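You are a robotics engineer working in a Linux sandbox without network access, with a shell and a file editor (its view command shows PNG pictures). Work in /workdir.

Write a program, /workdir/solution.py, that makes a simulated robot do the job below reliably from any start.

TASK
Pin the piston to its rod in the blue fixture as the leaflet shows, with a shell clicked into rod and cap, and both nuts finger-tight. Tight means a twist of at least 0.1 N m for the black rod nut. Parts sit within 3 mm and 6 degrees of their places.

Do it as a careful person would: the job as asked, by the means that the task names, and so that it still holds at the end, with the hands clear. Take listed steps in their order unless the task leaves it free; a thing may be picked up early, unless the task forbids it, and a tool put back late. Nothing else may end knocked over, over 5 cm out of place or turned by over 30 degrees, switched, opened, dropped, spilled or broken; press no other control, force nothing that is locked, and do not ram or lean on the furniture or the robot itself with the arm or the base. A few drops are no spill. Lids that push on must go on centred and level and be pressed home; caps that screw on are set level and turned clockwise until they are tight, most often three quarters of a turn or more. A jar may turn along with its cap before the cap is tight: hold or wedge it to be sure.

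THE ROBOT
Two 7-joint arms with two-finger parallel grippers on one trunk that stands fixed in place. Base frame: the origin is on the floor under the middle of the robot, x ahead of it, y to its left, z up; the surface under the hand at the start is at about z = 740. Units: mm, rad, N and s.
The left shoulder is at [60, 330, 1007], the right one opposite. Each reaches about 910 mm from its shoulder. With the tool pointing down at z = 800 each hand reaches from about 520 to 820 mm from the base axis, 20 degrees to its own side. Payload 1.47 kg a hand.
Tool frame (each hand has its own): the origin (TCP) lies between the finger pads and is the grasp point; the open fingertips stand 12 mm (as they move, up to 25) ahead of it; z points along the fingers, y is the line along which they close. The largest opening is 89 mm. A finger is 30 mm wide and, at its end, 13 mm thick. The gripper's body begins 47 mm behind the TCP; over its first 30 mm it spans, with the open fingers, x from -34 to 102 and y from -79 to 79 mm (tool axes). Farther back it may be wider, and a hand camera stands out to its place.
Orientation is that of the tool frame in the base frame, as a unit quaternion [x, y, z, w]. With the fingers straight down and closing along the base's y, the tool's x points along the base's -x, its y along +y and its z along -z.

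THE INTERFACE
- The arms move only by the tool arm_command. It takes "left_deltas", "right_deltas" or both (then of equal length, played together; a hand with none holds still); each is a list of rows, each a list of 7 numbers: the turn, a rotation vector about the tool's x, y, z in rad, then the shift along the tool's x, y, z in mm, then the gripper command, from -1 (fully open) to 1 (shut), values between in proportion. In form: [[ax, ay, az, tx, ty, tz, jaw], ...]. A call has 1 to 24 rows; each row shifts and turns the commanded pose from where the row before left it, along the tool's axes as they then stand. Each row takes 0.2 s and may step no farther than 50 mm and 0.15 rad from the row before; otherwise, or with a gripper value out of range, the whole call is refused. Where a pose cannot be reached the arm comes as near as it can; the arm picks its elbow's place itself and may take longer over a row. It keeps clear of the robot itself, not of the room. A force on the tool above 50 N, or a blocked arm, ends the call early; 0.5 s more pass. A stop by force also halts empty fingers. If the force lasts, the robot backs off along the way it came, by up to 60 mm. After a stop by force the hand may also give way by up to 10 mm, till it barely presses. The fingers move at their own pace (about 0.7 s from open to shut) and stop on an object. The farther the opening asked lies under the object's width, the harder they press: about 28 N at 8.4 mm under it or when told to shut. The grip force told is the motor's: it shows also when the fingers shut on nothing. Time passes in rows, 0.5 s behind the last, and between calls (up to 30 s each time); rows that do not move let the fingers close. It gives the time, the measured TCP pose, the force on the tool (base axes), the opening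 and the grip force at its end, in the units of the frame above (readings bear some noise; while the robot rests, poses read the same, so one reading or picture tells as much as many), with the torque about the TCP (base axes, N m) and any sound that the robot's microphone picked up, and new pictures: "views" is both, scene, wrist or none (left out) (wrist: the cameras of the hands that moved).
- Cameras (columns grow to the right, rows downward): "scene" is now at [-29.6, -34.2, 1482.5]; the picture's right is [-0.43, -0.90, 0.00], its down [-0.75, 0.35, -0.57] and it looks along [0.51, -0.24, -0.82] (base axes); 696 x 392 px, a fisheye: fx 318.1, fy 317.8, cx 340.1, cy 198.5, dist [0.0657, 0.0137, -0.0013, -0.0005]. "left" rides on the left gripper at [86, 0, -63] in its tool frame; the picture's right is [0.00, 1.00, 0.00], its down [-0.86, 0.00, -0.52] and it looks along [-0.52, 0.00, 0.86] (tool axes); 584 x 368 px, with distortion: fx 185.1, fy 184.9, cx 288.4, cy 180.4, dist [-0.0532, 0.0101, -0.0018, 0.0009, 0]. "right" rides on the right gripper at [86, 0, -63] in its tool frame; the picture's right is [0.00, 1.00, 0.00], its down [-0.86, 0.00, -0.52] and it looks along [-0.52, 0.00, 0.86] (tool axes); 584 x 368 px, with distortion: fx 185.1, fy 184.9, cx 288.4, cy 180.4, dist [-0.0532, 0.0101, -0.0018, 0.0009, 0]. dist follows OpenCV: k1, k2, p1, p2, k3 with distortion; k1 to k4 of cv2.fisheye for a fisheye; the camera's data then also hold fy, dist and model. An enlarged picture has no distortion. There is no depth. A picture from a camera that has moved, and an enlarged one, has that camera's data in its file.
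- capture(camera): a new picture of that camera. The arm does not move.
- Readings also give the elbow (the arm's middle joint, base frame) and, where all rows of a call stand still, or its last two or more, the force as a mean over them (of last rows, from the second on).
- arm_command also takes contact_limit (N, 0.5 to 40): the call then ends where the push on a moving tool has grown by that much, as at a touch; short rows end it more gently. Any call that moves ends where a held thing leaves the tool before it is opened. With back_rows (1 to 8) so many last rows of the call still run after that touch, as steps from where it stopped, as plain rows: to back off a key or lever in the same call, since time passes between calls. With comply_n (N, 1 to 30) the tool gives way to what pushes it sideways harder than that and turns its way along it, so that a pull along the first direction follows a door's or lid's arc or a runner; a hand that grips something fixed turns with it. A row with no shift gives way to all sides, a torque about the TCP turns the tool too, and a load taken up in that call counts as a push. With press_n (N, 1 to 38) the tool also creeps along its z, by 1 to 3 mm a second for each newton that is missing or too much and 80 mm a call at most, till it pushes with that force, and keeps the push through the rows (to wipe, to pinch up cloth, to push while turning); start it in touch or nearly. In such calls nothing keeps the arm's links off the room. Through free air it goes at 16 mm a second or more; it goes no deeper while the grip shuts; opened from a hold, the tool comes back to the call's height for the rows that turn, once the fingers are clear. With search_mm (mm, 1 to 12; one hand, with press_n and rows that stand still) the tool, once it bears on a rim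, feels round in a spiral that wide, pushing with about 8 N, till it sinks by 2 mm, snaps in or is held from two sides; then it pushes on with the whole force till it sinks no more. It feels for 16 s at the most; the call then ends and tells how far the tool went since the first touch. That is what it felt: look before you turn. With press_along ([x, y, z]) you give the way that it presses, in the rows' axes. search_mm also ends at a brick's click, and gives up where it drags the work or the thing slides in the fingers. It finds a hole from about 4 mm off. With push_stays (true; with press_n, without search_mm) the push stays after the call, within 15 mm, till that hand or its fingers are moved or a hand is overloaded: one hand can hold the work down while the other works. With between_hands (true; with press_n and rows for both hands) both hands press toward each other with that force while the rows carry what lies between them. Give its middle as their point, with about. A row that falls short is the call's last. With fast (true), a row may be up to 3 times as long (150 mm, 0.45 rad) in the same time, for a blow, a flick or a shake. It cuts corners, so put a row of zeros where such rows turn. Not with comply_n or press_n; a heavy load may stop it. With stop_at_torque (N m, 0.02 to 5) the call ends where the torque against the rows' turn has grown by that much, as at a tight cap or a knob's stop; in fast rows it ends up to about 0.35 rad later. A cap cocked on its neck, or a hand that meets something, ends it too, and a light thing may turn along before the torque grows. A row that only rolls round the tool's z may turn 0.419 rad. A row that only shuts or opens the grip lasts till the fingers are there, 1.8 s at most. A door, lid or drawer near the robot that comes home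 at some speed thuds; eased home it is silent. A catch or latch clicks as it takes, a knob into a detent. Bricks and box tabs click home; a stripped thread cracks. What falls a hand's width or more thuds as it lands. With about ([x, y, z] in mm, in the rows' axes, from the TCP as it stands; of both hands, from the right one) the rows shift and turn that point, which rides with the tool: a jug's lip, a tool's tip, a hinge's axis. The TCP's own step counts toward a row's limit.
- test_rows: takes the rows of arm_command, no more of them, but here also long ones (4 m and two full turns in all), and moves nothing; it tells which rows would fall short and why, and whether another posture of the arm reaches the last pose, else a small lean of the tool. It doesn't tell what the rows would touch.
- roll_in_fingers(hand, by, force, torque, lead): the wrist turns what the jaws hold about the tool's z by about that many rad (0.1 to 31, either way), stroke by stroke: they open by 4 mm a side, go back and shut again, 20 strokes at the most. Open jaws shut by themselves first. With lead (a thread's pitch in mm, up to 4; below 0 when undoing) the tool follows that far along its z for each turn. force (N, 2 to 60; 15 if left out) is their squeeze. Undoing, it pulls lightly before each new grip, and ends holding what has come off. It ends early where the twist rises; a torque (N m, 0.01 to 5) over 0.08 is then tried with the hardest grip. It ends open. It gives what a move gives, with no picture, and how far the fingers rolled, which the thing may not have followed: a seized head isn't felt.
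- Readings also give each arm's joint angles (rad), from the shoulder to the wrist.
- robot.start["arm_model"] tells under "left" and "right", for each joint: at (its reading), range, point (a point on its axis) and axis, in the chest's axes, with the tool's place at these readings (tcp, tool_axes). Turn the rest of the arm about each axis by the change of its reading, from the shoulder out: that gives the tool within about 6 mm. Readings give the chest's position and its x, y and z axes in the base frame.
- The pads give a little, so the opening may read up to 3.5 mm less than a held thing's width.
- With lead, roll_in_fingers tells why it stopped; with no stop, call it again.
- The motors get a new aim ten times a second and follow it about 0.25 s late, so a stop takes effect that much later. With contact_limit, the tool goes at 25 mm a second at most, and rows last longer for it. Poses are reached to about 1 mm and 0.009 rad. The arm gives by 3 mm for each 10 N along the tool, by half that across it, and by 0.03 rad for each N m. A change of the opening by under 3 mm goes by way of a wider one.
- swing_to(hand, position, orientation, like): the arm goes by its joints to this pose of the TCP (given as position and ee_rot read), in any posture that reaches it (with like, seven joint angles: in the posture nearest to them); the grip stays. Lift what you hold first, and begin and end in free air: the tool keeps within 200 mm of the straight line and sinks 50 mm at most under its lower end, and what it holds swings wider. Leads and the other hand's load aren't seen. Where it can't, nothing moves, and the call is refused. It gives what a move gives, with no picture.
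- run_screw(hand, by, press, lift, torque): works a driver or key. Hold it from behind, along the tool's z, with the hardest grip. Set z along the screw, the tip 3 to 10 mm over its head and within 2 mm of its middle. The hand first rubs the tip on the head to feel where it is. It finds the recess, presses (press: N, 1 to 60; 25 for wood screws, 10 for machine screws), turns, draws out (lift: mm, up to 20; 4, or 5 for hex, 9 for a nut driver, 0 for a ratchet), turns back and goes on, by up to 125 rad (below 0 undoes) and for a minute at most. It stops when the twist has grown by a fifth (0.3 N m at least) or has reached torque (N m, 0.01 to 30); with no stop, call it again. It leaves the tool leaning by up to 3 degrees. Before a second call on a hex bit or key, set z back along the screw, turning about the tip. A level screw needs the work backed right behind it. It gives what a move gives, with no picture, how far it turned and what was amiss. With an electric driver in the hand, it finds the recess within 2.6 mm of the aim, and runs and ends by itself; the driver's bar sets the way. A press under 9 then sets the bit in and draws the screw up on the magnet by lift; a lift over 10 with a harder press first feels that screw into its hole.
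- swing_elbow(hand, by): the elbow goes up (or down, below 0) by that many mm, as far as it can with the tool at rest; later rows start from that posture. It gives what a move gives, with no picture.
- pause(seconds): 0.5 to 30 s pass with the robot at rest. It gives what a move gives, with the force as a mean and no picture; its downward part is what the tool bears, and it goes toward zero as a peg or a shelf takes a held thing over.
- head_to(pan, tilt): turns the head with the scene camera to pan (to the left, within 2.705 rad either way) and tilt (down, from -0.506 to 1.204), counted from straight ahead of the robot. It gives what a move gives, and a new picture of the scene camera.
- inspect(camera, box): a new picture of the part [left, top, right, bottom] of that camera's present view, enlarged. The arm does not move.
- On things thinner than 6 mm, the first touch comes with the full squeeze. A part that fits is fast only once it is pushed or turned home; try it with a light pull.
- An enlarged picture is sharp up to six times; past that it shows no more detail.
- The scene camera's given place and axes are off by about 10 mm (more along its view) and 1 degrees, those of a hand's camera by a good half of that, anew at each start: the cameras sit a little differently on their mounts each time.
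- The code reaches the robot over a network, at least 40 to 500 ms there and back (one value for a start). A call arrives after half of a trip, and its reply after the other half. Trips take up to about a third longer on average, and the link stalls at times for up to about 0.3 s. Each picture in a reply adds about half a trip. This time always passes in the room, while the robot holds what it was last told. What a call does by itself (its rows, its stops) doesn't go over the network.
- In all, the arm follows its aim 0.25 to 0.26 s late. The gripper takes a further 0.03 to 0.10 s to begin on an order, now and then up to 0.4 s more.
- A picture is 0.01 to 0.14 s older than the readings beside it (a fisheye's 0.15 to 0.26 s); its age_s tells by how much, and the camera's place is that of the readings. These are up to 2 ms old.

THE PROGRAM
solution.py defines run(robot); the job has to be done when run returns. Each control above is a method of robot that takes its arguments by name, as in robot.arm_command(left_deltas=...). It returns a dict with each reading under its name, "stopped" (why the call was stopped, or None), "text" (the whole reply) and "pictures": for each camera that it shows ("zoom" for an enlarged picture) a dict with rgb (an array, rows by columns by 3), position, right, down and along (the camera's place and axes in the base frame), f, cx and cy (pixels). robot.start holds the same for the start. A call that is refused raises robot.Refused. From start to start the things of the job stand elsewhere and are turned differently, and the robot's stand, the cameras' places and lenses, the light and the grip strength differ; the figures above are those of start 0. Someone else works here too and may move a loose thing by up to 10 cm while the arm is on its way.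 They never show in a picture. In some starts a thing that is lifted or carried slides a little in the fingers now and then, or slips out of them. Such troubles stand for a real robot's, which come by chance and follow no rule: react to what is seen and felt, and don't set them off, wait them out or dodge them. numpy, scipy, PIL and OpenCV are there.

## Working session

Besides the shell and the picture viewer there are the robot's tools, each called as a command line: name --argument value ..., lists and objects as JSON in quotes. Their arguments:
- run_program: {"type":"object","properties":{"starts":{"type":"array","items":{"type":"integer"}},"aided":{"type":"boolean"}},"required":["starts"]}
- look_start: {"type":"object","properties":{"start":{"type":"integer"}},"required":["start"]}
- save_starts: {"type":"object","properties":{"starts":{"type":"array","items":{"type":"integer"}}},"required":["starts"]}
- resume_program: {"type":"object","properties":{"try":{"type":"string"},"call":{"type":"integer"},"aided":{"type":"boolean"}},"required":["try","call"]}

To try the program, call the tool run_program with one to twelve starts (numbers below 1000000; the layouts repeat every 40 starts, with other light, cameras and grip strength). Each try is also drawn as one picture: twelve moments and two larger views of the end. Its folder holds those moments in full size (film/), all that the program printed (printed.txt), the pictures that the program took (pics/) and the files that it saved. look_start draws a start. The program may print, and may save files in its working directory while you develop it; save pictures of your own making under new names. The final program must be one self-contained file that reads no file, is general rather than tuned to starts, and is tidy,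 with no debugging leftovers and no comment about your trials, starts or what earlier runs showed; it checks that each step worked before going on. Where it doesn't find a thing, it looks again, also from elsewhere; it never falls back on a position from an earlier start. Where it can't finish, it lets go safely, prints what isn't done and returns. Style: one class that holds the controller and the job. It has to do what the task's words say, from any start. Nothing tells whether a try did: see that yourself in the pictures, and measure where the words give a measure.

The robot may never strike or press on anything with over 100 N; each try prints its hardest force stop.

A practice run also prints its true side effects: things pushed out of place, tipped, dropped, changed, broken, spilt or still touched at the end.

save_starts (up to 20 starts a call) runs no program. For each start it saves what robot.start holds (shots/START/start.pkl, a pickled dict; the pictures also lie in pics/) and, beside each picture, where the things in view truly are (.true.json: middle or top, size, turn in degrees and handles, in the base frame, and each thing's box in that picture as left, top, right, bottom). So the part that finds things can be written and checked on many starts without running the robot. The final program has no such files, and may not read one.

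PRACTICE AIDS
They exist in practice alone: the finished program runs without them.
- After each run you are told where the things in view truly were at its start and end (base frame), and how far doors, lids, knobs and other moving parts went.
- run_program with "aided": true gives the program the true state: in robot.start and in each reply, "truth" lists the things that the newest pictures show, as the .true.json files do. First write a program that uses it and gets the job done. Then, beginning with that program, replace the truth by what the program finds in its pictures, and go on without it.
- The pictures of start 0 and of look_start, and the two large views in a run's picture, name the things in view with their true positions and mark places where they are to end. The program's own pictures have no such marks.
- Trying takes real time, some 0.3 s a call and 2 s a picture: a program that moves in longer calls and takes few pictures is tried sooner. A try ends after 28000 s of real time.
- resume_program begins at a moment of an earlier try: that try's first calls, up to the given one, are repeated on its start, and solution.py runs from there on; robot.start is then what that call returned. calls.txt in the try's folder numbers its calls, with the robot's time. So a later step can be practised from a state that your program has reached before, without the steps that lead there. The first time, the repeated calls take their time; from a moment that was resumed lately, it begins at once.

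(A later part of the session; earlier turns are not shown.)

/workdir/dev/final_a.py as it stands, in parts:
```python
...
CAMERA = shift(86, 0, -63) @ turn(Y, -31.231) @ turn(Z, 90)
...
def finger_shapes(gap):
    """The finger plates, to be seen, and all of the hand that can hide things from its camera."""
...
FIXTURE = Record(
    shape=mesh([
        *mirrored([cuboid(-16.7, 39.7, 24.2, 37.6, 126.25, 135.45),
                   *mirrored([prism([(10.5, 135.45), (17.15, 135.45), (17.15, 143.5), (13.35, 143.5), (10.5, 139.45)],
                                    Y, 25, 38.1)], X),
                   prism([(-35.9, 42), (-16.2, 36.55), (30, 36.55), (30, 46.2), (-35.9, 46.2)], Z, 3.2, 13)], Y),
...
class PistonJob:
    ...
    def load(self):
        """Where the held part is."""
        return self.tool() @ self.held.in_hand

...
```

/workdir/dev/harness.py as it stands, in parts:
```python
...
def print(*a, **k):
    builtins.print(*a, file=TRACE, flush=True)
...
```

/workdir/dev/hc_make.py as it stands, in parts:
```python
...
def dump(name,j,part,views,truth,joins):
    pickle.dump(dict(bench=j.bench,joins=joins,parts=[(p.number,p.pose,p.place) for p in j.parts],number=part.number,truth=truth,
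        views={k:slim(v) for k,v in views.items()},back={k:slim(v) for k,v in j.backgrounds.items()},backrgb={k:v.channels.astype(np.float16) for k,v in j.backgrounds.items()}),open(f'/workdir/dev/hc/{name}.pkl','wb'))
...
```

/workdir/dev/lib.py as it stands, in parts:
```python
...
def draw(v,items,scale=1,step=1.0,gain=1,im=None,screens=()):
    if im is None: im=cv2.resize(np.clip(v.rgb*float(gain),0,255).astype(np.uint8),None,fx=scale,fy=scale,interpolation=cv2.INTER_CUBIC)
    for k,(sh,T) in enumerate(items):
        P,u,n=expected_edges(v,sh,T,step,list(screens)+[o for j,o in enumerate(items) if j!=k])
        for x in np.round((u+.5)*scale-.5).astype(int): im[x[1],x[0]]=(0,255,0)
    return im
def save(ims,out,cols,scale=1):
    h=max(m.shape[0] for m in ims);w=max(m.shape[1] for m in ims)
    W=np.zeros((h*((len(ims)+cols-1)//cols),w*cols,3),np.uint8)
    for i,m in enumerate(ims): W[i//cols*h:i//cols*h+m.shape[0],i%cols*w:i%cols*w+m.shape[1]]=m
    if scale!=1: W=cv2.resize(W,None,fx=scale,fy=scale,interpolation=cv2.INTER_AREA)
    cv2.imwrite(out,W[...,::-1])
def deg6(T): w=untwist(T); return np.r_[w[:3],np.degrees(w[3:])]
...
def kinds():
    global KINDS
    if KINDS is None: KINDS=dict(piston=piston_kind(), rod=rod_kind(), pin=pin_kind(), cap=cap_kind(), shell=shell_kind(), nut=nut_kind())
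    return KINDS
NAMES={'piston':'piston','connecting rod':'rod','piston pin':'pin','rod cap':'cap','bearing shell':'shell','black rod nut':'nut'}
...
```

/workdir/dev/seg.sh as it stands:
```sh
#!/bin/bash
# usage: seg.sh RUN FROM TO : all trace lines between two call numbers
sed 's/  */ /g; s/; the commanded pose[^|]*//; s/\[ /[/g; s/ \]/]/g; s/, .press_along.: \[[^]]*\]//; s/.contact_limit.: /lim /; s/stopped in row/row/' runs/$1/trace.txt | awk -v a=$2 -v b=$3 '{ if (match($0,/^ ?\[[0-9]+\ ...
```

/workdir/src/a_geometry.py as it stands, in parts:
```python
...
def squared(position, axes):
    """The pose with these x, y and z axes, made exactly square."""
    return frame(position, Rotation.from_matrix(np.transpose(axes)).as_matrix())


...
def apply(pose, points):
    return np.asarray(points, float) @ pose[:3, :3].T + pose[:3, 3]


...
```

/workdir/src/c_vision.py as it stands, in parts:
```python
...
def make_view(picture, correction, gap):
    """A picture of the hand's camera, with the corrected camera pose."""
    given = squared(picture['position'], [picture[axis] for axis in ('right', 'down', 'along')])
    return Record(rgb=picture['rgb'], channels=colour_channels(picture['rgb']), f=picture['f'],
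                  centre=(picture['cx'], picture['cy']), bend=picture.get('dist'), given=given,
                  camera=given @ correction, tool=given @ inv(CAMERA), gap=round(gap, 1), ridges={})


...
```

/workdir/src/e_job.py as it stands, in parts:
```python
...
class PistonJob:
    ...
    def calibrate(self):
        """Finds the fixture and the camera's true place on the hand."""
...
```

```bash
cd /workdir && W=175 bash dev/seg.sh 041_start144 385 486 | grep -v "swing\|glide err" | sed -E 's/ M\[[^]]*\]//; s/arm_c //' | head -90
```

```text
 [385] t622 n7 {lim 5} at [-127.27 -48.93 29.23] F[0.5 2.4 1.8] gap 27.9 
 [386] t624 n3 {lim 5} at [-126.97 -48.93 29.33] F[-1. 0.4 1.4] gap 28.4 row 3 : TOUCH
Trouble: the fingers met something on their way to the shell.
== snapshot trouble386 call 386
 [387] t626 n5 at [-127.38 -49.03 90.93] F[0. 0.6 -0.8] gap 28.4 
 [390] t632 n1 at [-129.46 29.28 347.33] F[0. -0.1 -0.2] gap 89.0 
>> survey cap[-180. 71. 14.] shell[-127. -47. 11.] shell[-233. 221. 11.] nut[-98. 60. 5.] nut[75. 135. 5.]
>> plan shell cost 10.5 edges t0a-61U -> t0a-90U 0.2s
 [396] t638 n1 at [-129.41 29.3 347.32] F[0. -0.3 0.3] gap 27.9 
>> see shell share 1.00 n277 change [-0.07 -2.27 -0.18 -0.08 -0.05 0.24] at [-127.33 -49. 21.43 0.04 -0.13 -150.91] [([-233.1, 220.9, 11.1], -106.0, 0), ([-128.0, -47.0, 11.1]
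 [400] t644 n2 at [-127.85 -49.32 67.82] F[-0.5 -0.4 0.] gap 27.9 
 [401] t645 n2 at [-126.45 -48.22 64.32] F[0.3 0.6 -0.4] gap 27.9 
 [402] t646 n1 at [-127.15 -49.32 61.12] F[-0.1 0.4 -0.2] gap 27.9 
 [403] t648 n7 {lim 5} at [-125.55 -48.22 28.52] F[0.1 -0.3 -0.9] gap 27.9 
 [404] t650 n3 {lim 5} at [-127.95 -48.32 25.42] F[-0.6 -0.6 -0.7] gap 27.9 
 [405] t651 n1 at [-127.95 -48.32 25.52] F[0.4 0.5 0.4] gap 16.7 
 [406] t653 n3 at [-127.15 -47.42 65.92] F[1. -0.5 0.1] gap 17.1 
>> hand shell share 1.00 n208 change [0.61 1.92 0.26 -0.26 0.65 0.03] at [-128.08 -49.72 61.58 0.07 -1.03 -150.66] [([-233.1, 220.9, 11.1], -106.0, 0), ([-129.0, -47.0, 52.1],
 [408] t656 n1 at [-132.78 -42.04 83.92] F[-1. -0.1 -0.3] gap 17.1 
 [413] t663 n2 at [0.57 1.07 226.73] F[1. 0.5 0.7] gap 17.1 
>> hand shell share 1.00 n206 change [2.33 2.39 0.87 -0.27 0.26 0.05] at [-1.62 -1.55 222.07 -0.49 -0.27 0.26] [([-233.1, 220.9, 11.1], -106.0, 0), ([-1.0, 1.1, 213.1], -89.0,
>> see rod share 0.71 n203 change [-1.62 -2.06 -0.02 0.04 0.1 0.05] at [-0.44 -2.81 153.69 -0.13 -0.08 0.49] [([0.0, 0.1, 108.1], -89.0, 0)]
 [416] t667 n4 at [-0.42 -2.84 181.93] F[0.5 -0.2 0.2] gap 17.1 
 [417] t668 n2 at [-0.62 -3.04 175.73] F[0.6 0. -0.5] gap 17.1 
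 [418] t669 n1 at [-1.42 -2.34 172.43] F[-0.6 0.7 -0.6] gap 17.1 
 [419] t672 n15 {lim 3} at [-1.02 -1.74 163.43] F[0. 1.5 1.4] gap 17.1 row 10 : TOUCH
>> felt True shell [-0.8 -1.86 159.64 0.36 0.04 0.42]
 [420] t673 n1 at [-1.32 -3.24 163.53] F[0.2 -0.4 0.3] gap 27.6 
 [421] t675 n5 at [-1.83 -1.14 226.53] F[0.5 0.2 -0.2] gap 27.6 
 [422] t677 n1 at [-1.63 -2.04 226.53] F[-0.4 -0.6 1.] gap 0.0 
 [423] t679 n3 at [0.38 -3.24 206.73] F[0. -0.5 -1.] gap 0.0 
>> see rod share 0.71 n180 change [0.29 -0.91 -0.03 0.06 0.18 -0.34] at [-0.15 -3.72 153.66 -0.07 0.1 0.15] [([1.0, -0.9, 108.1], -90.0, 0)]
>> see shell share 0.98 n100 change [-3.25 -0.27 -0.22 -1.14 -0.41 0.21] at [-3.39 -3.99 154.44 -1.21 -0.3 0.36] [([-233.1, 220.9, 11.1], -106.0, 0), ([-3.0, -0.9, 144.1], -90
 [426] t682 n3 at [-0.22 -4.84 178.93] F[0.3 0. -0.1] gap 0.0 
 [427] t683 n1 at [0.28 -3.84 174.83] F[1.4 0.7 0.3] gap 0.0 
 [428] t684 n1 at [0.08 -4.04 173.03] F[0.1 -0.3 0.2] gap 0.0 
 [429] t687 n11 {lim 5} at [-0.12 -2.64 166.43] F[0. 1.6 0.9] gap 0.0 row 8 : TOUCH
 [430] t688 n3 at [-0.82 -3.64 204.13] F[-0.1 0. 0.7] gap 0.0 
>> see rod share 0.72 n181 change [-0.07 0.25 -0.01 0.03 -0.08 -0.1] at [-0.22 -3.47 153.65 -0.04 0.03 0.05] [([1.0, -0.9, 108.1], -90.0, 0)]
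 [432] t691 n3 at [0.58 -4.34 178.23] F[-0.1 -0.5 0.6] gap 0.0 
 [433] t692 n1 at [-0.32 -4.04 174.63] F[0. -0.8 0.2] gap 0.0 
 [434] t693 n1 at [-0.22 -4.14 172.53] F[0.4 -0.8 -0.5] gap 0.0 
 [435] t696 n11 {lim 8} at [0.18 -2.34 165.83] F[1.2 3. 1.8] gap 0.0 row 9 : TOUCH
 [436] t698 n3 at [0.08 -3.44 205.13] F[-0.3 0.3 0.4] gap 0.0 
>> see rod share 0.74 n179 change [0.19 -0.26 0.01 0.02 0.09 -0.04] at [-0.03 -3.73 153.66 -0.03 0.12 0.01] [([1.0, -0.9, 108.1], -90.0, 0)]
 [438] t700 n3 at [-1.02 -3.54 178.13] F[1.1 -0.7 0.5] gap 0.0 
 [439] t701 n1 at [0.28 -4.14 175.03] F[-0.1 -0.1 0.] gap 0.0 
 [440] t702 n1 at [0.38 -4.14 172.43] F[-0.2 0. 0.] gap 0.0 
 [441] t706 n12 {lim 14} at [-0.52 -1.64 165.53] F[0.3 1.6 1.9] gap 0.0 row 12 : TOUCH
 [442] t707 n3 at [-0.92 -5.64 203.33] F[-0.4 0.2 0.4] gap 0.0 
>> see rod share 0.75 n177 change [-0.21 -0.05 -0.01 0.04 -0.09 0.05] at [-0.24 -3.78 153.65 0.01 0.02 0.06] [([0.0, -0.9, 108.1], -90.0, 0)]
 [444] t710 n3 at [-2.42 -2.04 178.13] F[0. -1.1 -0.9] gap 0.0 
 [445] t711 n2 at [1.28 -3.44 175.23] F[-0.3 0.7 0.5] gap 0.0 
 [446] t712 n1 at [-0.52 -4.84 172.23] F[0.4 -0.1 0.6] gap 0.0 
 [447] t716 n14 {lim 20} at [2.58 -1.74 165.33] F[0. 1.2 2.8] gap 0.0 row 14 : TOUCH
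 [448] t717 n3 at [-0.32 -2.84 202.33] F[0.1 0. -0.1] gap 0.0 
>> see rod share 0.70 n179 change [0.23 0.12 0. 0.05 0.06 -0.05] at [-0.01 -3.66 153.65 0.06 0.08 0.01] [([1.0, -0.9, 108.1], -90.0, 0)]
 [450] t720 n2 at [0.28 -3.14 179.43] F[-0.2 0.1 -0.5] gap 0.0 
 [451] t721 n2 at [-0.02 -3.94 175.63] F[1. -0.3 -0.5] gap 0.0 
 [452] t722 n1 at [0.18 -4.24 172.13] F[0.8 -0.4 -0.5] gap 0.0 
 [453] t725 n11 {lim 8} at [0.88 -2.64 165.73] F[0.7 1.7 0.8] gap 0.0 row 9 : TOUCH
 [454] t726 n3 at [-0.82 -5.04 204.03] F[-1. -0.9 -0.5] gap 0.0 
>> see rod share 0.77 n178 change [-0.17 0.04 -0. 0.04 0.04 -0.] at [-0.18 -3.62 153.65 0.1 0.12 0.01] [([0.0, -0.9, 108.1], -90.0, 0)]
 [456] t729 n3 at [-0.52 -3.04 179.03] F[0.9 0.5 0.] gap 0.0 
 [457] t730 n1 at [-0.42 -3.44 175.13] F[-0.4 0.9 -0.3] gap 0.0 
 [458] t731 n1 at [-0.12 -3.24 172.53] F[0.3 0.5 -0.3] gap 0.0 
 [459] t735 n16 {lim 30} at [1.28 -1.84 164.63] F[-7.6 0.5 24.] gap 0.0 
 [460] t737 n3 at [-1.92 -5.14 191.03] F[0.6 -1. -0.4] gap 0.0 
 [461] t738 n1 at [-0.43 -2.74 202.83] F[0.5 0.5 -0.5] gap 0.0 
>> see rod share 0.73 n180 change [-0.59 -0.14 0.03 0.02 0.01 0.31] at [-0.77 -3.76 153.68 0.12 0.13 0.33] [([0.0, -0.9, 108.1], -89.0, 0)]
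Trouble: the shell has not clicked into the rod.
== snapshot trouble462 call 462
 [463] t740 n1 at [0.07 -2.24 204.43] F[-0.2 -0.6 -0.1] gap 0.0 
 [464] t742 n1 at [-1.94 -2.44 236.13] F[0.2 -0.2 0.4] gap 0.0 
 [469] t750 n1 at [-129.37 29.07 346.81] F[-0.4 -0.2 0.3] gap 88.9 
>> survey cap[-180. 71. 14.] shell[-233. 221. 11.] nut[-99. 61. 5.] nut[74. 135. 5.]
 [475] t756 n1 at [-129.36 29.08 346.81] F[-0.2 0.4 0.4] gap 0.0 
 [476] t758 n2 at [-103.34 3.4 382.02] F[-0.1 0.7 1.1] gap 0.0 
 [482] t767 n1 at [0.58 -6.24 206.23] F[0.1 -0.2 0.7] gap 0.0 
>> see rod share 0.71 n175 change [-0.06 0.11 0.02 -0.01 0.06 0.14] at [-0.82 -3.65 153.69 0.11 0.19 0.47] [([0.0, -0.9, 108.1], -89.0, 0)]
>> see shell share 0.62 n101 change [1.13 -0.4 -0.19 1.49 0.11 -0.33] at [0.31 -4.06 154.5 1.6 0.29 0.14] [([-233.1, 220.9, 11.1], -106.0, 0), ([-5.0, -0.9, 144.1], -90.0, 1)]
Trouble: the shell is not where it was set.
== snapshot trouble484 call 484
 [485] t770 n1 at [-1.32 -2.74 203.33] F[-0.6 0.1 0.] gap 0.0 
 [486] t771 n2 at [-2.83 3.46 243.83] F[-0.7 0.1 -0.1] gap 0.0 
```

```bash
cd /workdir && grep -h "^correction" runs/041_start*/trace.txt; W=210 bash dev/seg.sh 041_start144 0 385 | grep "^>> \(see\|hand\|felt\)\|Trouble\|DROP\|^cal\|fixture\|finger" | cut -c1-190 | head -40
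```

```text
correction [ 1.59  3.05  1.77  0.29  0.38 -0.56] bench [ 699.58 -271.91  738.96    0.     -0.      0.05]
correction [ 4.31 -4.03 -6.41 -0.09 -0.09 -0.27] bench [ 549.93 -271.82  739.08    0.      0.      0.07]
correction [-2.14 -2.82  2.03 -1.01 -0.12 -0.58] bench [ 649.08 -270.87  739.17    0.     -0.      0.06]
correction [  3.55  -1.97 -11.06  -0.22   0.3   -0.8 ] bench [ 649.71 -271.16  739.35   -0.     -0.      0.  ]
correction [-2.12  3.96 -4.1  -0.6   0.12  0.1 ] bench [ 650.   -370.63  739.35   -0.     -0.      0.08]
correction [-4.16  2.53 -2.96  0.34  0.33 -0.03] bench [ 648.67 -270.69  738.9     0.      0.     -0.04]
correction [-0.22  2.3   5.77 -0.35  0.79  0.2 ] bench [ 549.7  -271.53  739.38   -0.     -0.      0.21]
correction [ 1.65 -5.09 -0.3   0.47  0.34 -0.18] bench [ 600.95 -272.27  739.22   -0.     -0.      0.04]
correction [7.45 0.21 3.1  0.41 0.37 0.18] bench [ 649.89 -320.33  739.1    -0.     -0.      0.06]
correction [-1.96  7.11 -0.34 -1.07 -0.24  0.2 ] bench [ 549.99 -272.1   738.91    0.      0.01   -0.04]
>> see piston share 0.79 n799 change [-0.91 -2.15 -0.17 -0.06 0.03 -0.44] at [-226.09 -119.65 -0.19 -0.03 0.07 84.91] [([-224.9, -117.1, 26.1], 175.0, 0)]
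DROP piston [-226.07 -119.96 39.11 -0.01 0.08 85.24]
Trouble: the piston has slipped.
>> see piston share 0.85 n743 change [-1.14 -2.57 0.13 0.08 0.03 -0.01] at [-228.51 -120.25 0.11 0.07 -0.04 85.23] [([-226.9, -118.1, 26.1], 175.0, 0)]
>> hand piston share 0.81 n681 change [0.29 2.12 -0.43 -0.57 -0.07 0.24] at [-230.67 -121.48 39.33 0.11 0.06 84.72] [([-229.9, -119.1, 65.1], 175.0, 0)]
>> hand piston share 0.89 n676 change [0.72 0.06 -0.84 -0.15 -0.66 -0.1] at [-76.05 0.7 47.44 -0.04 0.75 -0.08] [([-77.0, 1.0, 73.1], -90.0, 0)]
>> felt True piston [-4.15 0.28 3.22 -0.14 0.08 0.35]
>> felt True piston [1.38 0.28 4.12 -0.14 0.19 0.35]
>> see piston share 0.79 n814 change [0.3 -0.62 0.07 -0.09 0.06 -0.16] at [1.1 -0.62 3.67 -0.09 0.06 -0.16] [([0.0, 1.1, 30.1], -90.0, 0)]
>> see rod share 0.91 n485 change [-3.2 0.1 -0.3 -0.03 0.04 0.08] at [-9.64 192.13 9.34 125.08 -4.72 125.] [([-54.1, 196.1, 11.1], -94.0, 90)]
>> hand rod share 0.89 n427 change [-0.39 -0.51 0.25 -0.38 -0.12 0.12] at [-8.09 190.3 47.13 125. -5.34 125.47] [([-52.1, 194.1, 49.1], -94.0, 90)]
>> hand rod share 0.82 n428 change [2.47 -0.15 -0.89 -0.12 0.08 -0.01] at [-49.43 -1.1 200.88 0.15 0.11 -0.25] [([-50.0, 0.1, 157.1], -91.0, 0)]
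>> felt True rod [0.59 -0.2 181.02 -0.24 -0.32 -0.15]
>> felt False rod [1.64 -1.65 167.78 -0.02 -1.05 0.31]
>> felt True rod [1.12 -0.33 158.2 -0.29 -1.14 0.1]
>> hand rod share 0.83 n330 change [3.15 -0.45 -1.37 0.17 1.33 -0.2] at [-0.7 -0.78 155.19 -0.52 0.19 -0.02] [([0.0, 0.1, 112.1], -90.0, 1)]
>> see rod share 0.76 n261 change [1.18 -0.75 0.41 -0.18 -0.17 0.44] at [1.18 -0.75 153.71 -0.18 -0.17 0.44] [([0.0, 0.1, 108.1], -90.0, 0)]
>> see pin share 0.94 n311 change [2.95 -1.13 -0.31 0. -0.06 -0.13] at [-137.3 -100.09 27.28 -0.45 -0.06 -179.98] [([-139.9, -99.0, 28.1], -90.0, 90)]
>> hand pin share 0.99 n269 change [-0.28 0.26 1.22 0.13 0.14 0.53] at [-136.46 -100.6 67.74 0.23 -0.28 179.62] [([-137.9, -100.0, 70.1], -90.0, 90)]
>> hand pin share 0.95 n265 change [4.27 -0.57 -0.08 -0.01 0.05 -0.28] at [-89.29 -0.55 50.81 0.22 0.25 0.13] [([-86.0, 0.0, 53.1], 90.0, 90)]
>> felt True pin [-52.63 -0.61 31.11 0.08 0.23 -0.04]
>> hand pin share 0.98 n265 change [4.27 -0.19 0.43 -0.04 -1.08 -0.22] at [-64.12 -0.75 30.32 0.04 -0.84 0.29] [([-61.0, 0.1, 33.1], 90.0, 89)]
>> felt False pin [-20.86 -1.22 32.86 -0.15 -0.11 -0.07]
>> see pin share 0.90 n184 change [-0.09 -1.42 0.57 0. -0.37 0.94] at [-22.26 -2.01 32.03 0. -0.37 0.94] [([-23.0, -0.9, 33.1], 91.0, 90)]
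>> see shell share 1.00 n277 change [-0.12 -2.16 -0.21 -0.09 -0.05 0.21] at [-127.24 -49.07 21.4 0.04 -0.14 -150.88] [([-233.1, 220.9, 11.1], -106.0, 0), ([-128.0, -47.0, 11.1], -61.0, 0)]
Trouble: the fingers met something on their way to the shell.
>> see shell share 1.00 n277 change [0.03 -2.19 -0.21 -0.09 -0.05 0.25] at [-127.44 -49.01 21.4 -0.11 -0.03 29.14] [([-233.1, 220.9, 11.1], -106.0, 0), ([-128.0, -47.0, 11.1], -61.0, 0)]
```

```bash
cd /workdir && cat > dev/c1.py <<'E'
exec(open('/workdir/dev/lib.py').read())
def load_cal(d,count=16):
    L=pickle.load(open(d+'/log.pkl','rb')); files=sorted((f for f in glob.glob(d+'/pics/*.png') if not f.split('/')[-1].startswith('000')),key=lambda f:int(f.split('/')[-1].split('_')[0]))
    out=[]
    for f,l in list(zip(files,L))[:count]:
        if l['tag']=='over': break
        out.append((dict(l['pic'],rgb=cv2.imread(f)[...,::-1].copy()),l))
    return out,L
class C(PistonJob):
    def __init__(s,pics): s.pics=list(pics); s.correction=np.eye(4); s.bench=pics[0][1]['bench']; s.shown=[]
    def face(s,*a): return True
    def set_gap(s,g): pass
    def tool(s): return np.eye(4)
    def gap(s): return s.pics[0][1]['gap']
    def look(s,*a,**k):
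        p,l=s.pics.pop(0); return make_view(p,s.correction,l['gap'])
    def sight_fixture(s):
        v,r=super().sight_fixture(); s.shown.append((v,r,FIXTURE.shape,[(finger_shapes(v.gap).whole,v.tool)]))
        if s.v: print('fixture',f'{r.share:.2f}',r.count,'before',deg6(s.correction))
        return v,r
    def sight_fingers(s):
        v,r=super().sight_fingers(); sh=finger_shapes(v.gap); s.shown.append((v,r,sh.plates,[(sh.links,r.pose)]))
        if s.v: print('fingers',f'{r.share:.2f}',r.count,'before',deg6(s.correction),'moved',deg6(CAMERA@s.correction@inv(v.camera)@r.pose))
        return v,r
if __name__=='__main__':
    pics,L=load_cal('runs/'+sys.argv[1]); j=C(pics); j.v=1; j.calibrate(); print(deg6(j.correction),deg6(j.bench))
    save([cv2.resize(draw(v,[(sh,r.pose)],screens=sc,gain=2.2,step=.5),None,fx=1,fy=1) for v,r,sh,sc in j.shown[-2:]],'/tmp/v.png',2)
E
python3 dev/c1.py 041_start144
```

```text
fixture 0.47 989 before [0. 0. 0. 0. 0. 0.]
fixture 0.89 1380 before [0. 0. 0. 0. 0. 0.]
fixture 0.88 1323 before [ 0.21  0.95  1.38 -0.93 -0.28  0.08]
fixture 0.88 1259 before [-1.09  8.93 -0.56 -0.93 -0.29 -0.01]
fixture 0.84 950 before [-1.91  9.42 -0.42 -0.95 -0.24  0.18]
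fixture 0.87 919 before [-1.91  9.47 -0.53 -0.95 -0.24  0.2 ]
fingers 0.86 287 before [-1.92  9.54 -0.36 -0.93 -0.24  0.2 ] moved [-2.31  0.03 -1.28 -0.01 -0.04 -0.05]
fingers 0.99 482 before [-1.92  9.54 -0.36 -0.93 -0.24  0.2 ] moved [-2.4   0.07 -1.23 -0.04 -0.04 -0.01]
[-1.96  7.11 -0.34 -1.07 -0.24  0.2 ] [ 549.99 -272.1   738.91    0.      0.01   -0.04]
```

View /tmp/v.png

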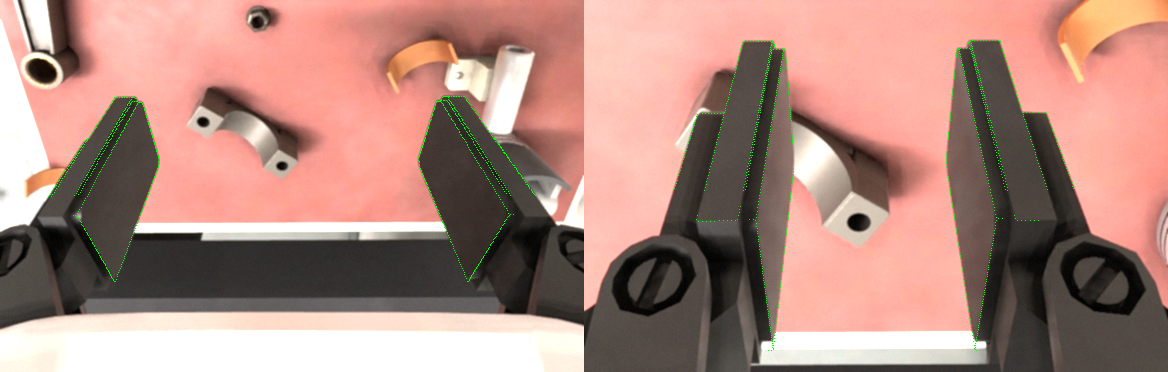

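```bash
cd /workdir && cat > dev/c2.py <<'E'
exec(open('/workdir/dev/c1.py').read().split('\nif __name__')[0])
def one(d):
    try:
        pics,L=load_cal(d); j=C(pics); j.v=0
        global solve_camera
        S=[]; orig=ORIG
        def spy(s,f,b):
            r=orig(s,f,b); S.append((list(s),list(f),r)); return r
        solve_camera=spy; j.calibrate()
    except Exception as e: return f'{d[5:]} ERR {e!r}'[:70]
    s,f,(c,b,m)=S[-1]; c0,b0,m0=S[-2][2]
    res=np.array([deg6(inv(b)@v.given@c@inv(v.camera)@r.pose) for v,r in s])
    E=[]
    for l in L:
        if l['tag'].startswith('see ') and l.get('truth') and 'fit' in l and l['tag'][4:] in('shell','nut','pin','piston'):
            p=apply(l['fit'],kinds()[l['tag'][4:]].middle); T=[np.array(t['centre'])-p for t in l['truth'] if NAMES.get(t['name'])==l['tag'][4:]]
            if T and min(map(norm,T))<6: E.append(norm(min(T,key=norm)[:2]))
    slim=lambda P:[(Record(given=v.given,camera=v.camera,tool=v.tool),r) for v,r in P]
    pickle.dump((slim(s),slim(f),b,[{k:l[k] for k in ('tag','truth','fit','correction','pic','q') if k in l} for l in L if l['tag'].startswith('see ')],[l['q'] for _,l in pics]),open('/workdir/dev/cal/'+d[5:]+'.pkl','wb'))
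    return f"{d[5:]:13s} n{len(s)} f{len(f)} misfit {m0:.2f}>{m:.2f} d {deg6(inv(c0)@c)[[0,1,2,3]]} res {abs(res[:,:3]).max():.1f} err {np.median(E):.1f}"
ORIG=solve_camera
import multiprocessing as mp
os.makedirs('dev/cal',exist_ok=True)
with mp.get_context('fork').Pool(2) as pool:
    for line in pool.imap(one,[d for r in sys.argv[1:] for d in sorted(glob.glob(f'runs/{r}_start*'))]): print(line,flush=True)
E
OMP_NUM_THREADS=1 timeout 500 python3 dev/c2.py 041 039 036 038 035 034 > /tmp/cal.txt; sort -k5.6 /tmp/cal.txt | awk '{print}' | sed -E 's/ +/ /g' | awk '{split($5,a,">"); print a[2], $0}' | sort -rn | cut -d' ' -f2- | awk 'NR<=16 || NR%8==0'; wc -l /tmp/cal.txt
```

```text
041_start144 n5 f2 misfit 0.65>1.74 d [-0.05 -2.42 -0.01 -0.14] res 1.9 err 2.2
039_start119 n5 f2 misfit 0.79>1.47 d [-0.23 0.39 1.64 0.04] res 0.7 err 1.2
036_start101 n5 f2 misfit 1.04>1.12 d [ 0.35 -0.5 -0.18 -0.03] res 0.9 err 1.4
039_start115 n5 f2 misfit 0.92>1.09 d [-0.05 -0.83 0.83 -0.04] res 1.1 err 1.1
039_start121 n5 f2 misfit 1.17>1.08 d [ 0.11 -0.02 0.18 0. ] res 0.5 err 1.2
036_start104 n5 f2 misfit 0.91>1.01 d [ 0.25 -0.05 -0.01 -0. ] res 0.6 err 1.4
034_start1 n5 f2 misfit 0.96>0.96 d [0.01 0.13 0.29 0.01] res 0.5 err 1.0
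035_start15 n5 f2 misfit 0.93>0.93 d [0.01 0.52 0.09 0.03] res 1.0 err 0.9
039_start122 n5 f2 misfit 0.78>0.90 d [-0.13 0.4 0.23 0.03] res 0.6 err 0.7
036_start108 n5 f2 misfit 0.68>0.89 d [ 0.13 -0.19 0.39 -0.01] res 0.5 err 1.2
035_start8 n5 f2 misfit 0.53>0.89 d [-0.01 -0.04 0.39 0. ] res 0.4 err 0.7
035_start31 n5 f2 misfit 0.92>0.89 d [-0.25 0.21 0.43 0.02] res 0.6 err 0.9
035_start9 n5 f2 misfit 0.86>0.86 d [ 0.37 -0.07 -0.43 -0.01] res 0.9 err 1.0
035_start37 n5 f2 misfit 0.91>0.84 d [-0.12 0.26 0.16 0.02] res 0.6 err 1.0
035_start28 n5 f2 misfit 0.58>0.83 d [-0.05 0.13 0.05 0.01] res 0.3 err 1.4
036_start107 n5 f2 misfit 0.82>0.81 d [ 0.04 -0.02 -0.08 -0. ] res 0.8 err 1.1
041_start139 n5 f2 misfit 0.48>0.76 d [0.04 0. 0.03 0. ] res 0.4 err 0.6
041_start140 n5 f2 misfit 0.50>0.69 d [-0.01 -0.09 0.56 0. ] res 0.6 err 1.5
035_start23 n5 f2 misfit 0.63>0.65 d [0.01 0.11 0.16 0.01] res 0.5 err 1.2
038_start101 n5 f2 misfit 0.66>0.61 d [ 0.13 0.11 -0.06 0.01] res 0.5 err 1.2
035_start7 n5 f2 misfit 0.50>0.54 d [0.11 0.02 0.15 0. ] res 0.4 err 0.9
62 /tmp/cal.txt
```

```bash
cd /workdir && cat > dev/c3.py <<'E'
exec(open('/workdir/dev/lib.py').read())
def errs(L,c):
    E=[]
    for l in L:
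        n=l['tag'][4:]
        if l.get('truth') and 'fit' in l and n in('shell','nut','pin','piston'):
            p=apply(l['fit'],kinds()[n].middle); T=[np.array(t['centre']) for t in l['truth'] if NAMES.get(t['name'])==n]
            if not T or min(norm(t-p) for t in T)>6: continue
            t=min(T,key=lambda t:norm(t-p)); g=squared(l['pic']['position'],[l['pic'][a] for a in('right','down','along')])
            local=apply(inv(g@l['correction']),p); q=apply(inv(g@c),t-(0,0,1))
            E.append(np.r_[local[:2]/local[2]*q[2]-q[:2],q[2]])
    return np.array(E)
if __name__=='__main__':
  for name in sys.argv[1:]:
    s,f,b,L,Q=pickle.load(open(f'dev/cal/{name}.pkl','rb'))
    for F in ([],f):
        c,b1,m=solve_camera(s,F,b); E=errs(L,c); print(name,len(F),deg6(c),deg6(b1)[[0,1,2,5]],f'misfit {m:.2f} err mean',E.mean(0),'sd',E.std(0),len(E))
        if name.endswith('144'):
            for v,r in s: print('     ',deg6(inv(b1)@v.given@c@inv(v.camera)@r.pose),'eye',apply(inv(b1),v.given[:3,3]).round(),'right',v.given[:3,0],f'{r.share:.2f}')
E
python3 dev/c3.py 041_start144 039_start119 039_start115 036_start101 041_start139 035_start23
```

```text
041_start144 0 [-1.92  9.54 -0.36 -0.93 -0.24  0.2 ] [ 549.02 -271.61  739.25   -0.04] misfit 0.65 err mean [  0.82   0.16 177.93] sd [ 0.35  0.51 19.82] 9
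      [0.07 0.05 0.71 0.05 0.02 0.  ] eye [ 25. -16. 327.] right [-0.5  -0.87 -0.  ] 0.87
      [-0.14  0.06 -0.39  0.01 -0.01 -0.03] eye [117.  -1. 301.] right [-0.   -1.   -0.01] 0.84
      [ 0.02  0.06 -0.14  0.08  0.06  0.01] eye [ 37.  64. 318.] right [ 0.86 -0.5   0.  ] 0.88
      [ 0.05 -0.05  0.02 -0.    0.12 -0.03] eye [  2. -85. 318.] right [-1.  0.  0.] 0.88
      [-0.19 -0.03 -0.28 -0.01  0.01  0.05] eye [-47.  58. 322.] right [-0.86 -0.5  -0.  ] 0.89
041_start144 2 [-1.96  7.11 -0.34 -1.07 -0.24  0.2 ] [ 549.99 -272.1   738.91   -0.04] misfit 1.74 err mean [  0.77  -1.84 177.94] sd [ 0.35  0.54 19.82] 9
      [ 0.55 -0.23  0.82  0.12  0.13  0.  ] eye [ 24. -16. 327.] right [-0.5  -0.87 -0.  ] 0.87
      [ 0.33  0.59 -0.89  0.01  0.12 -0.02] eye [116.  -1. 301.] right [-0.   -1.   -0.01] 0.84
      [-0.21  1.92 -0.35 -0.03  0.13  0.01] eye [ 36.  64. 318.] right [ 0.86 -0.5   0.  ] 0.88
      [-0.87 -1.12 -0.17  0.13  0.11 -0.03] eye [  1. -84. 318.] right [-1.  0.  0.] 0.88
      [-0.31 -0.91  0.41  0.11  0.07  0.06] eye [-48.  59. 323.] right [-0.86 -0.5  -0.  ] 0.89
039_start119 0 [  1.08   1.34 -17.36   0.29   0.31  -0.37] [ 600.13 -320.94  739.21    0.02] misfit 0.79 err mean [ -0.23   0.01 183.58] sd [ 0.35  0.61 18.6 ] 17
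039_start119 2 [  0.86   1.72 -15.72   0.34   0.33  -0.35] [ 599.94 -320.89  738.05   -0.  ] misfit 1.47 err mean [ -0.39   0.23 181.94] sd [ 0.35  0.62 18.6 ] 17
039_start115 0 [-1.85  1.82 -9.96 -0.48 -0.2  -0.05] [ 649.47 -271.83  739.43   -0.03] misfit 0.92 err mean [  0.79   0.73 176.75] sd [ 0.49  0.49 18.78] 16
039_start115 2 [-1.91  0.99 -9.12 -0.52 -0.19 -0.06] [ 649.78 -271.97  738.73   -0.02] misfit 1.09 err mean [  0.75  -0.   175.93] sd [ 0.49  0.51 18.78] 16
036_start101 0 [-5.28  1.15 -4.17  0.45 -0.7  -0.24] [ 549.02 -270.12  739.54   -0.08] misfit 1.04 err mean [ -1.04   0.83 172.  ] sd [ 0.8   0.97 18.54] 17
036_start101 2 [-4.93  0.65 -4.34  0.42 -0.71 -0.29] [ 549.14 -270.38  739.57   -0.03] misfit 1.12 err mean [ -0.72   0.42 172.18] sd [ 0.8   0.97 18.54] 17
041_start139 0 [-2.16  3.96 -4.13 -0.6   0.13  0.08] [ 650.   -370.61  739.37    0.09] misfit 0.48 err mean [ -0.39   0.09 176.71] sd [ 0.5   0.45 18.17] 19
041_start139 2 [-2.12  3.96 -4.1  -0.6   0.12  0.1 ] [ 650.   -370.63  739.35    0.08] misfit 0.76 err mean [ -0.36   0.08 176.69] sd [ 0.5   0.46 18.17] 19
035_start23 0 [-3.5   0.31  3.01 -0.13 -0.07 -0.26] [ 649.25 -321.75  739.28    0.25] misfit 0.63 err mean [  0.45   0.4  166.48] sd [ 0.55  0.68 19.73] 20
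035_start23 2 [-3.49  0.42  3.17 -0.12 -0.07 -0.19] [ 649.21 -321.73  739.18    0.18] misfit 0.65 err mean [  0.44   0.48 166.32] sd [ 0.56  0.68 19.73] 20
```

```bash
cd /workdir && cat > dev/c4.py <<'E'
exec(open('/workdir/dev/lib.py').read())
for name in sys.argv[1:]:
    L=pickle.load(open(f'runs/{name}/log.pkl','rb')); A=[];B=[];W=[]
    for l in L:
        g=squared(l['pic']['position'],[l['pic'][a] for a in('right','down','along')])@inv(CAMERA); r=l['reading']
        A.append(np.c_[np.eye(3),r[:3,:3]]); B.append(g[:3,3]-r[:3,3]); W.append(np.degrees(Rotation.from_matrix(g[:3,:3]@r[:3,:3].T).as_rotvec()))
    A=np.concatenate(A);B=np.concatenate(B);W=np.concatenate(W)
    x=np.linalg.lstsq(A,B,rcond=None)[0]; w=np.linalg.lstsq(A,W,rcond=None)[0]
    print(name,'base',x[:3],'tool',x[3:],f'sd {np.std(B-A@x):.2f}',f'(base only {np.std(B.reshape(-1,3)-B.reshape(-1,3).mean(0)):.2f})','rot',w,f'{np.std(W-A@w):.2f}')
E
python3 dev/c4.py 041_start144 039_start119 039_start115 036_start101 041_start139 035_start23 041_start143; python3 - <<'E'
import json,glob
for s in (0,1,2,3): 
    import pickle; S=pickle.load(open(f'/workdir/shots/{s}/start.pkl','rb')); print([l for l in S['text'].split('\n') if 'rides' in l][:1], list(S['pictures']['right']))
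E
```

```text
041_start144 base [-0.69 -0.7  -1.4 ] tool [ 2.32 -0.08  1.03] sd 0.17 (base only 0.60) rot [ 0.09  0.08 -0.07 -0.    0.09  0.02] 0.05
039_start119 base [ 0.38  0.91 -1.25] tool [-1.16  0.08  2.69] sd 0.23 (base only 0.63) rot [-0.08  0.03  0.01  0.    0.1  -0.03] 0.05
039_start115 base [ 0.24 -0.94 -1.46] tool [ 0.36 -0.12 -0.12] sd 0.25 (base only 0.29) rot [ 0.04  0.07 -0.09 -0.    0.09 -0.01] 0.05
036_start101 base [-0.7   0.97 -1.38] tool [ 0.31  0.08 -0.06] sd 0.19 (base only 0.22) rot [ 0.06  0.08  0.04  0.01  0.08 -0.04] 0.05
041_start139 base [-0.04  0.79 -0.99] tool [ 0.35 -0.02  0.01] sd 0.23 (base only 0.25) rot [ 0.01  0.01 -0.03 -0.    0.09 -0.01] 0.05
035_start23 base [-0.83 -0.12 -1.27] tool [ 0.28  0.12 -0.04] sd 0.20 (base only 0.23) rot [-0.06 -0.04  0.07  0.02  0.08  0.02] 0.05
041_start143 base [-0.37  0.84 -1.25] tool [0.31 0.07 0.05] sd 0.20 (base only 0.23) rot [-0.01 -0.05  0.07  0.01  0.09  0.02] 0.05
[] ['position', 'right', 'down', 'along', 'f', 'cx', 'cy', 'fy', 'dist', 'model', 'age_s', 'rgb']
[] ['position', 'right', 'down', 'along', 'f', 'cx', 'cy', 'fy', 'dist', 'model', 'age_s', 'rgb']
[] ['position', 'right', 'down', 'along', 'f', 'cx', 'cy', 'fy', 'dist', 'model', 'age_s', 'rgb']
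[] ['position', 'right', 'down', 'along', 'f', 'cx', 'cy', 'fy', 'dist', 'model', 'age_s', 'rgb']
```

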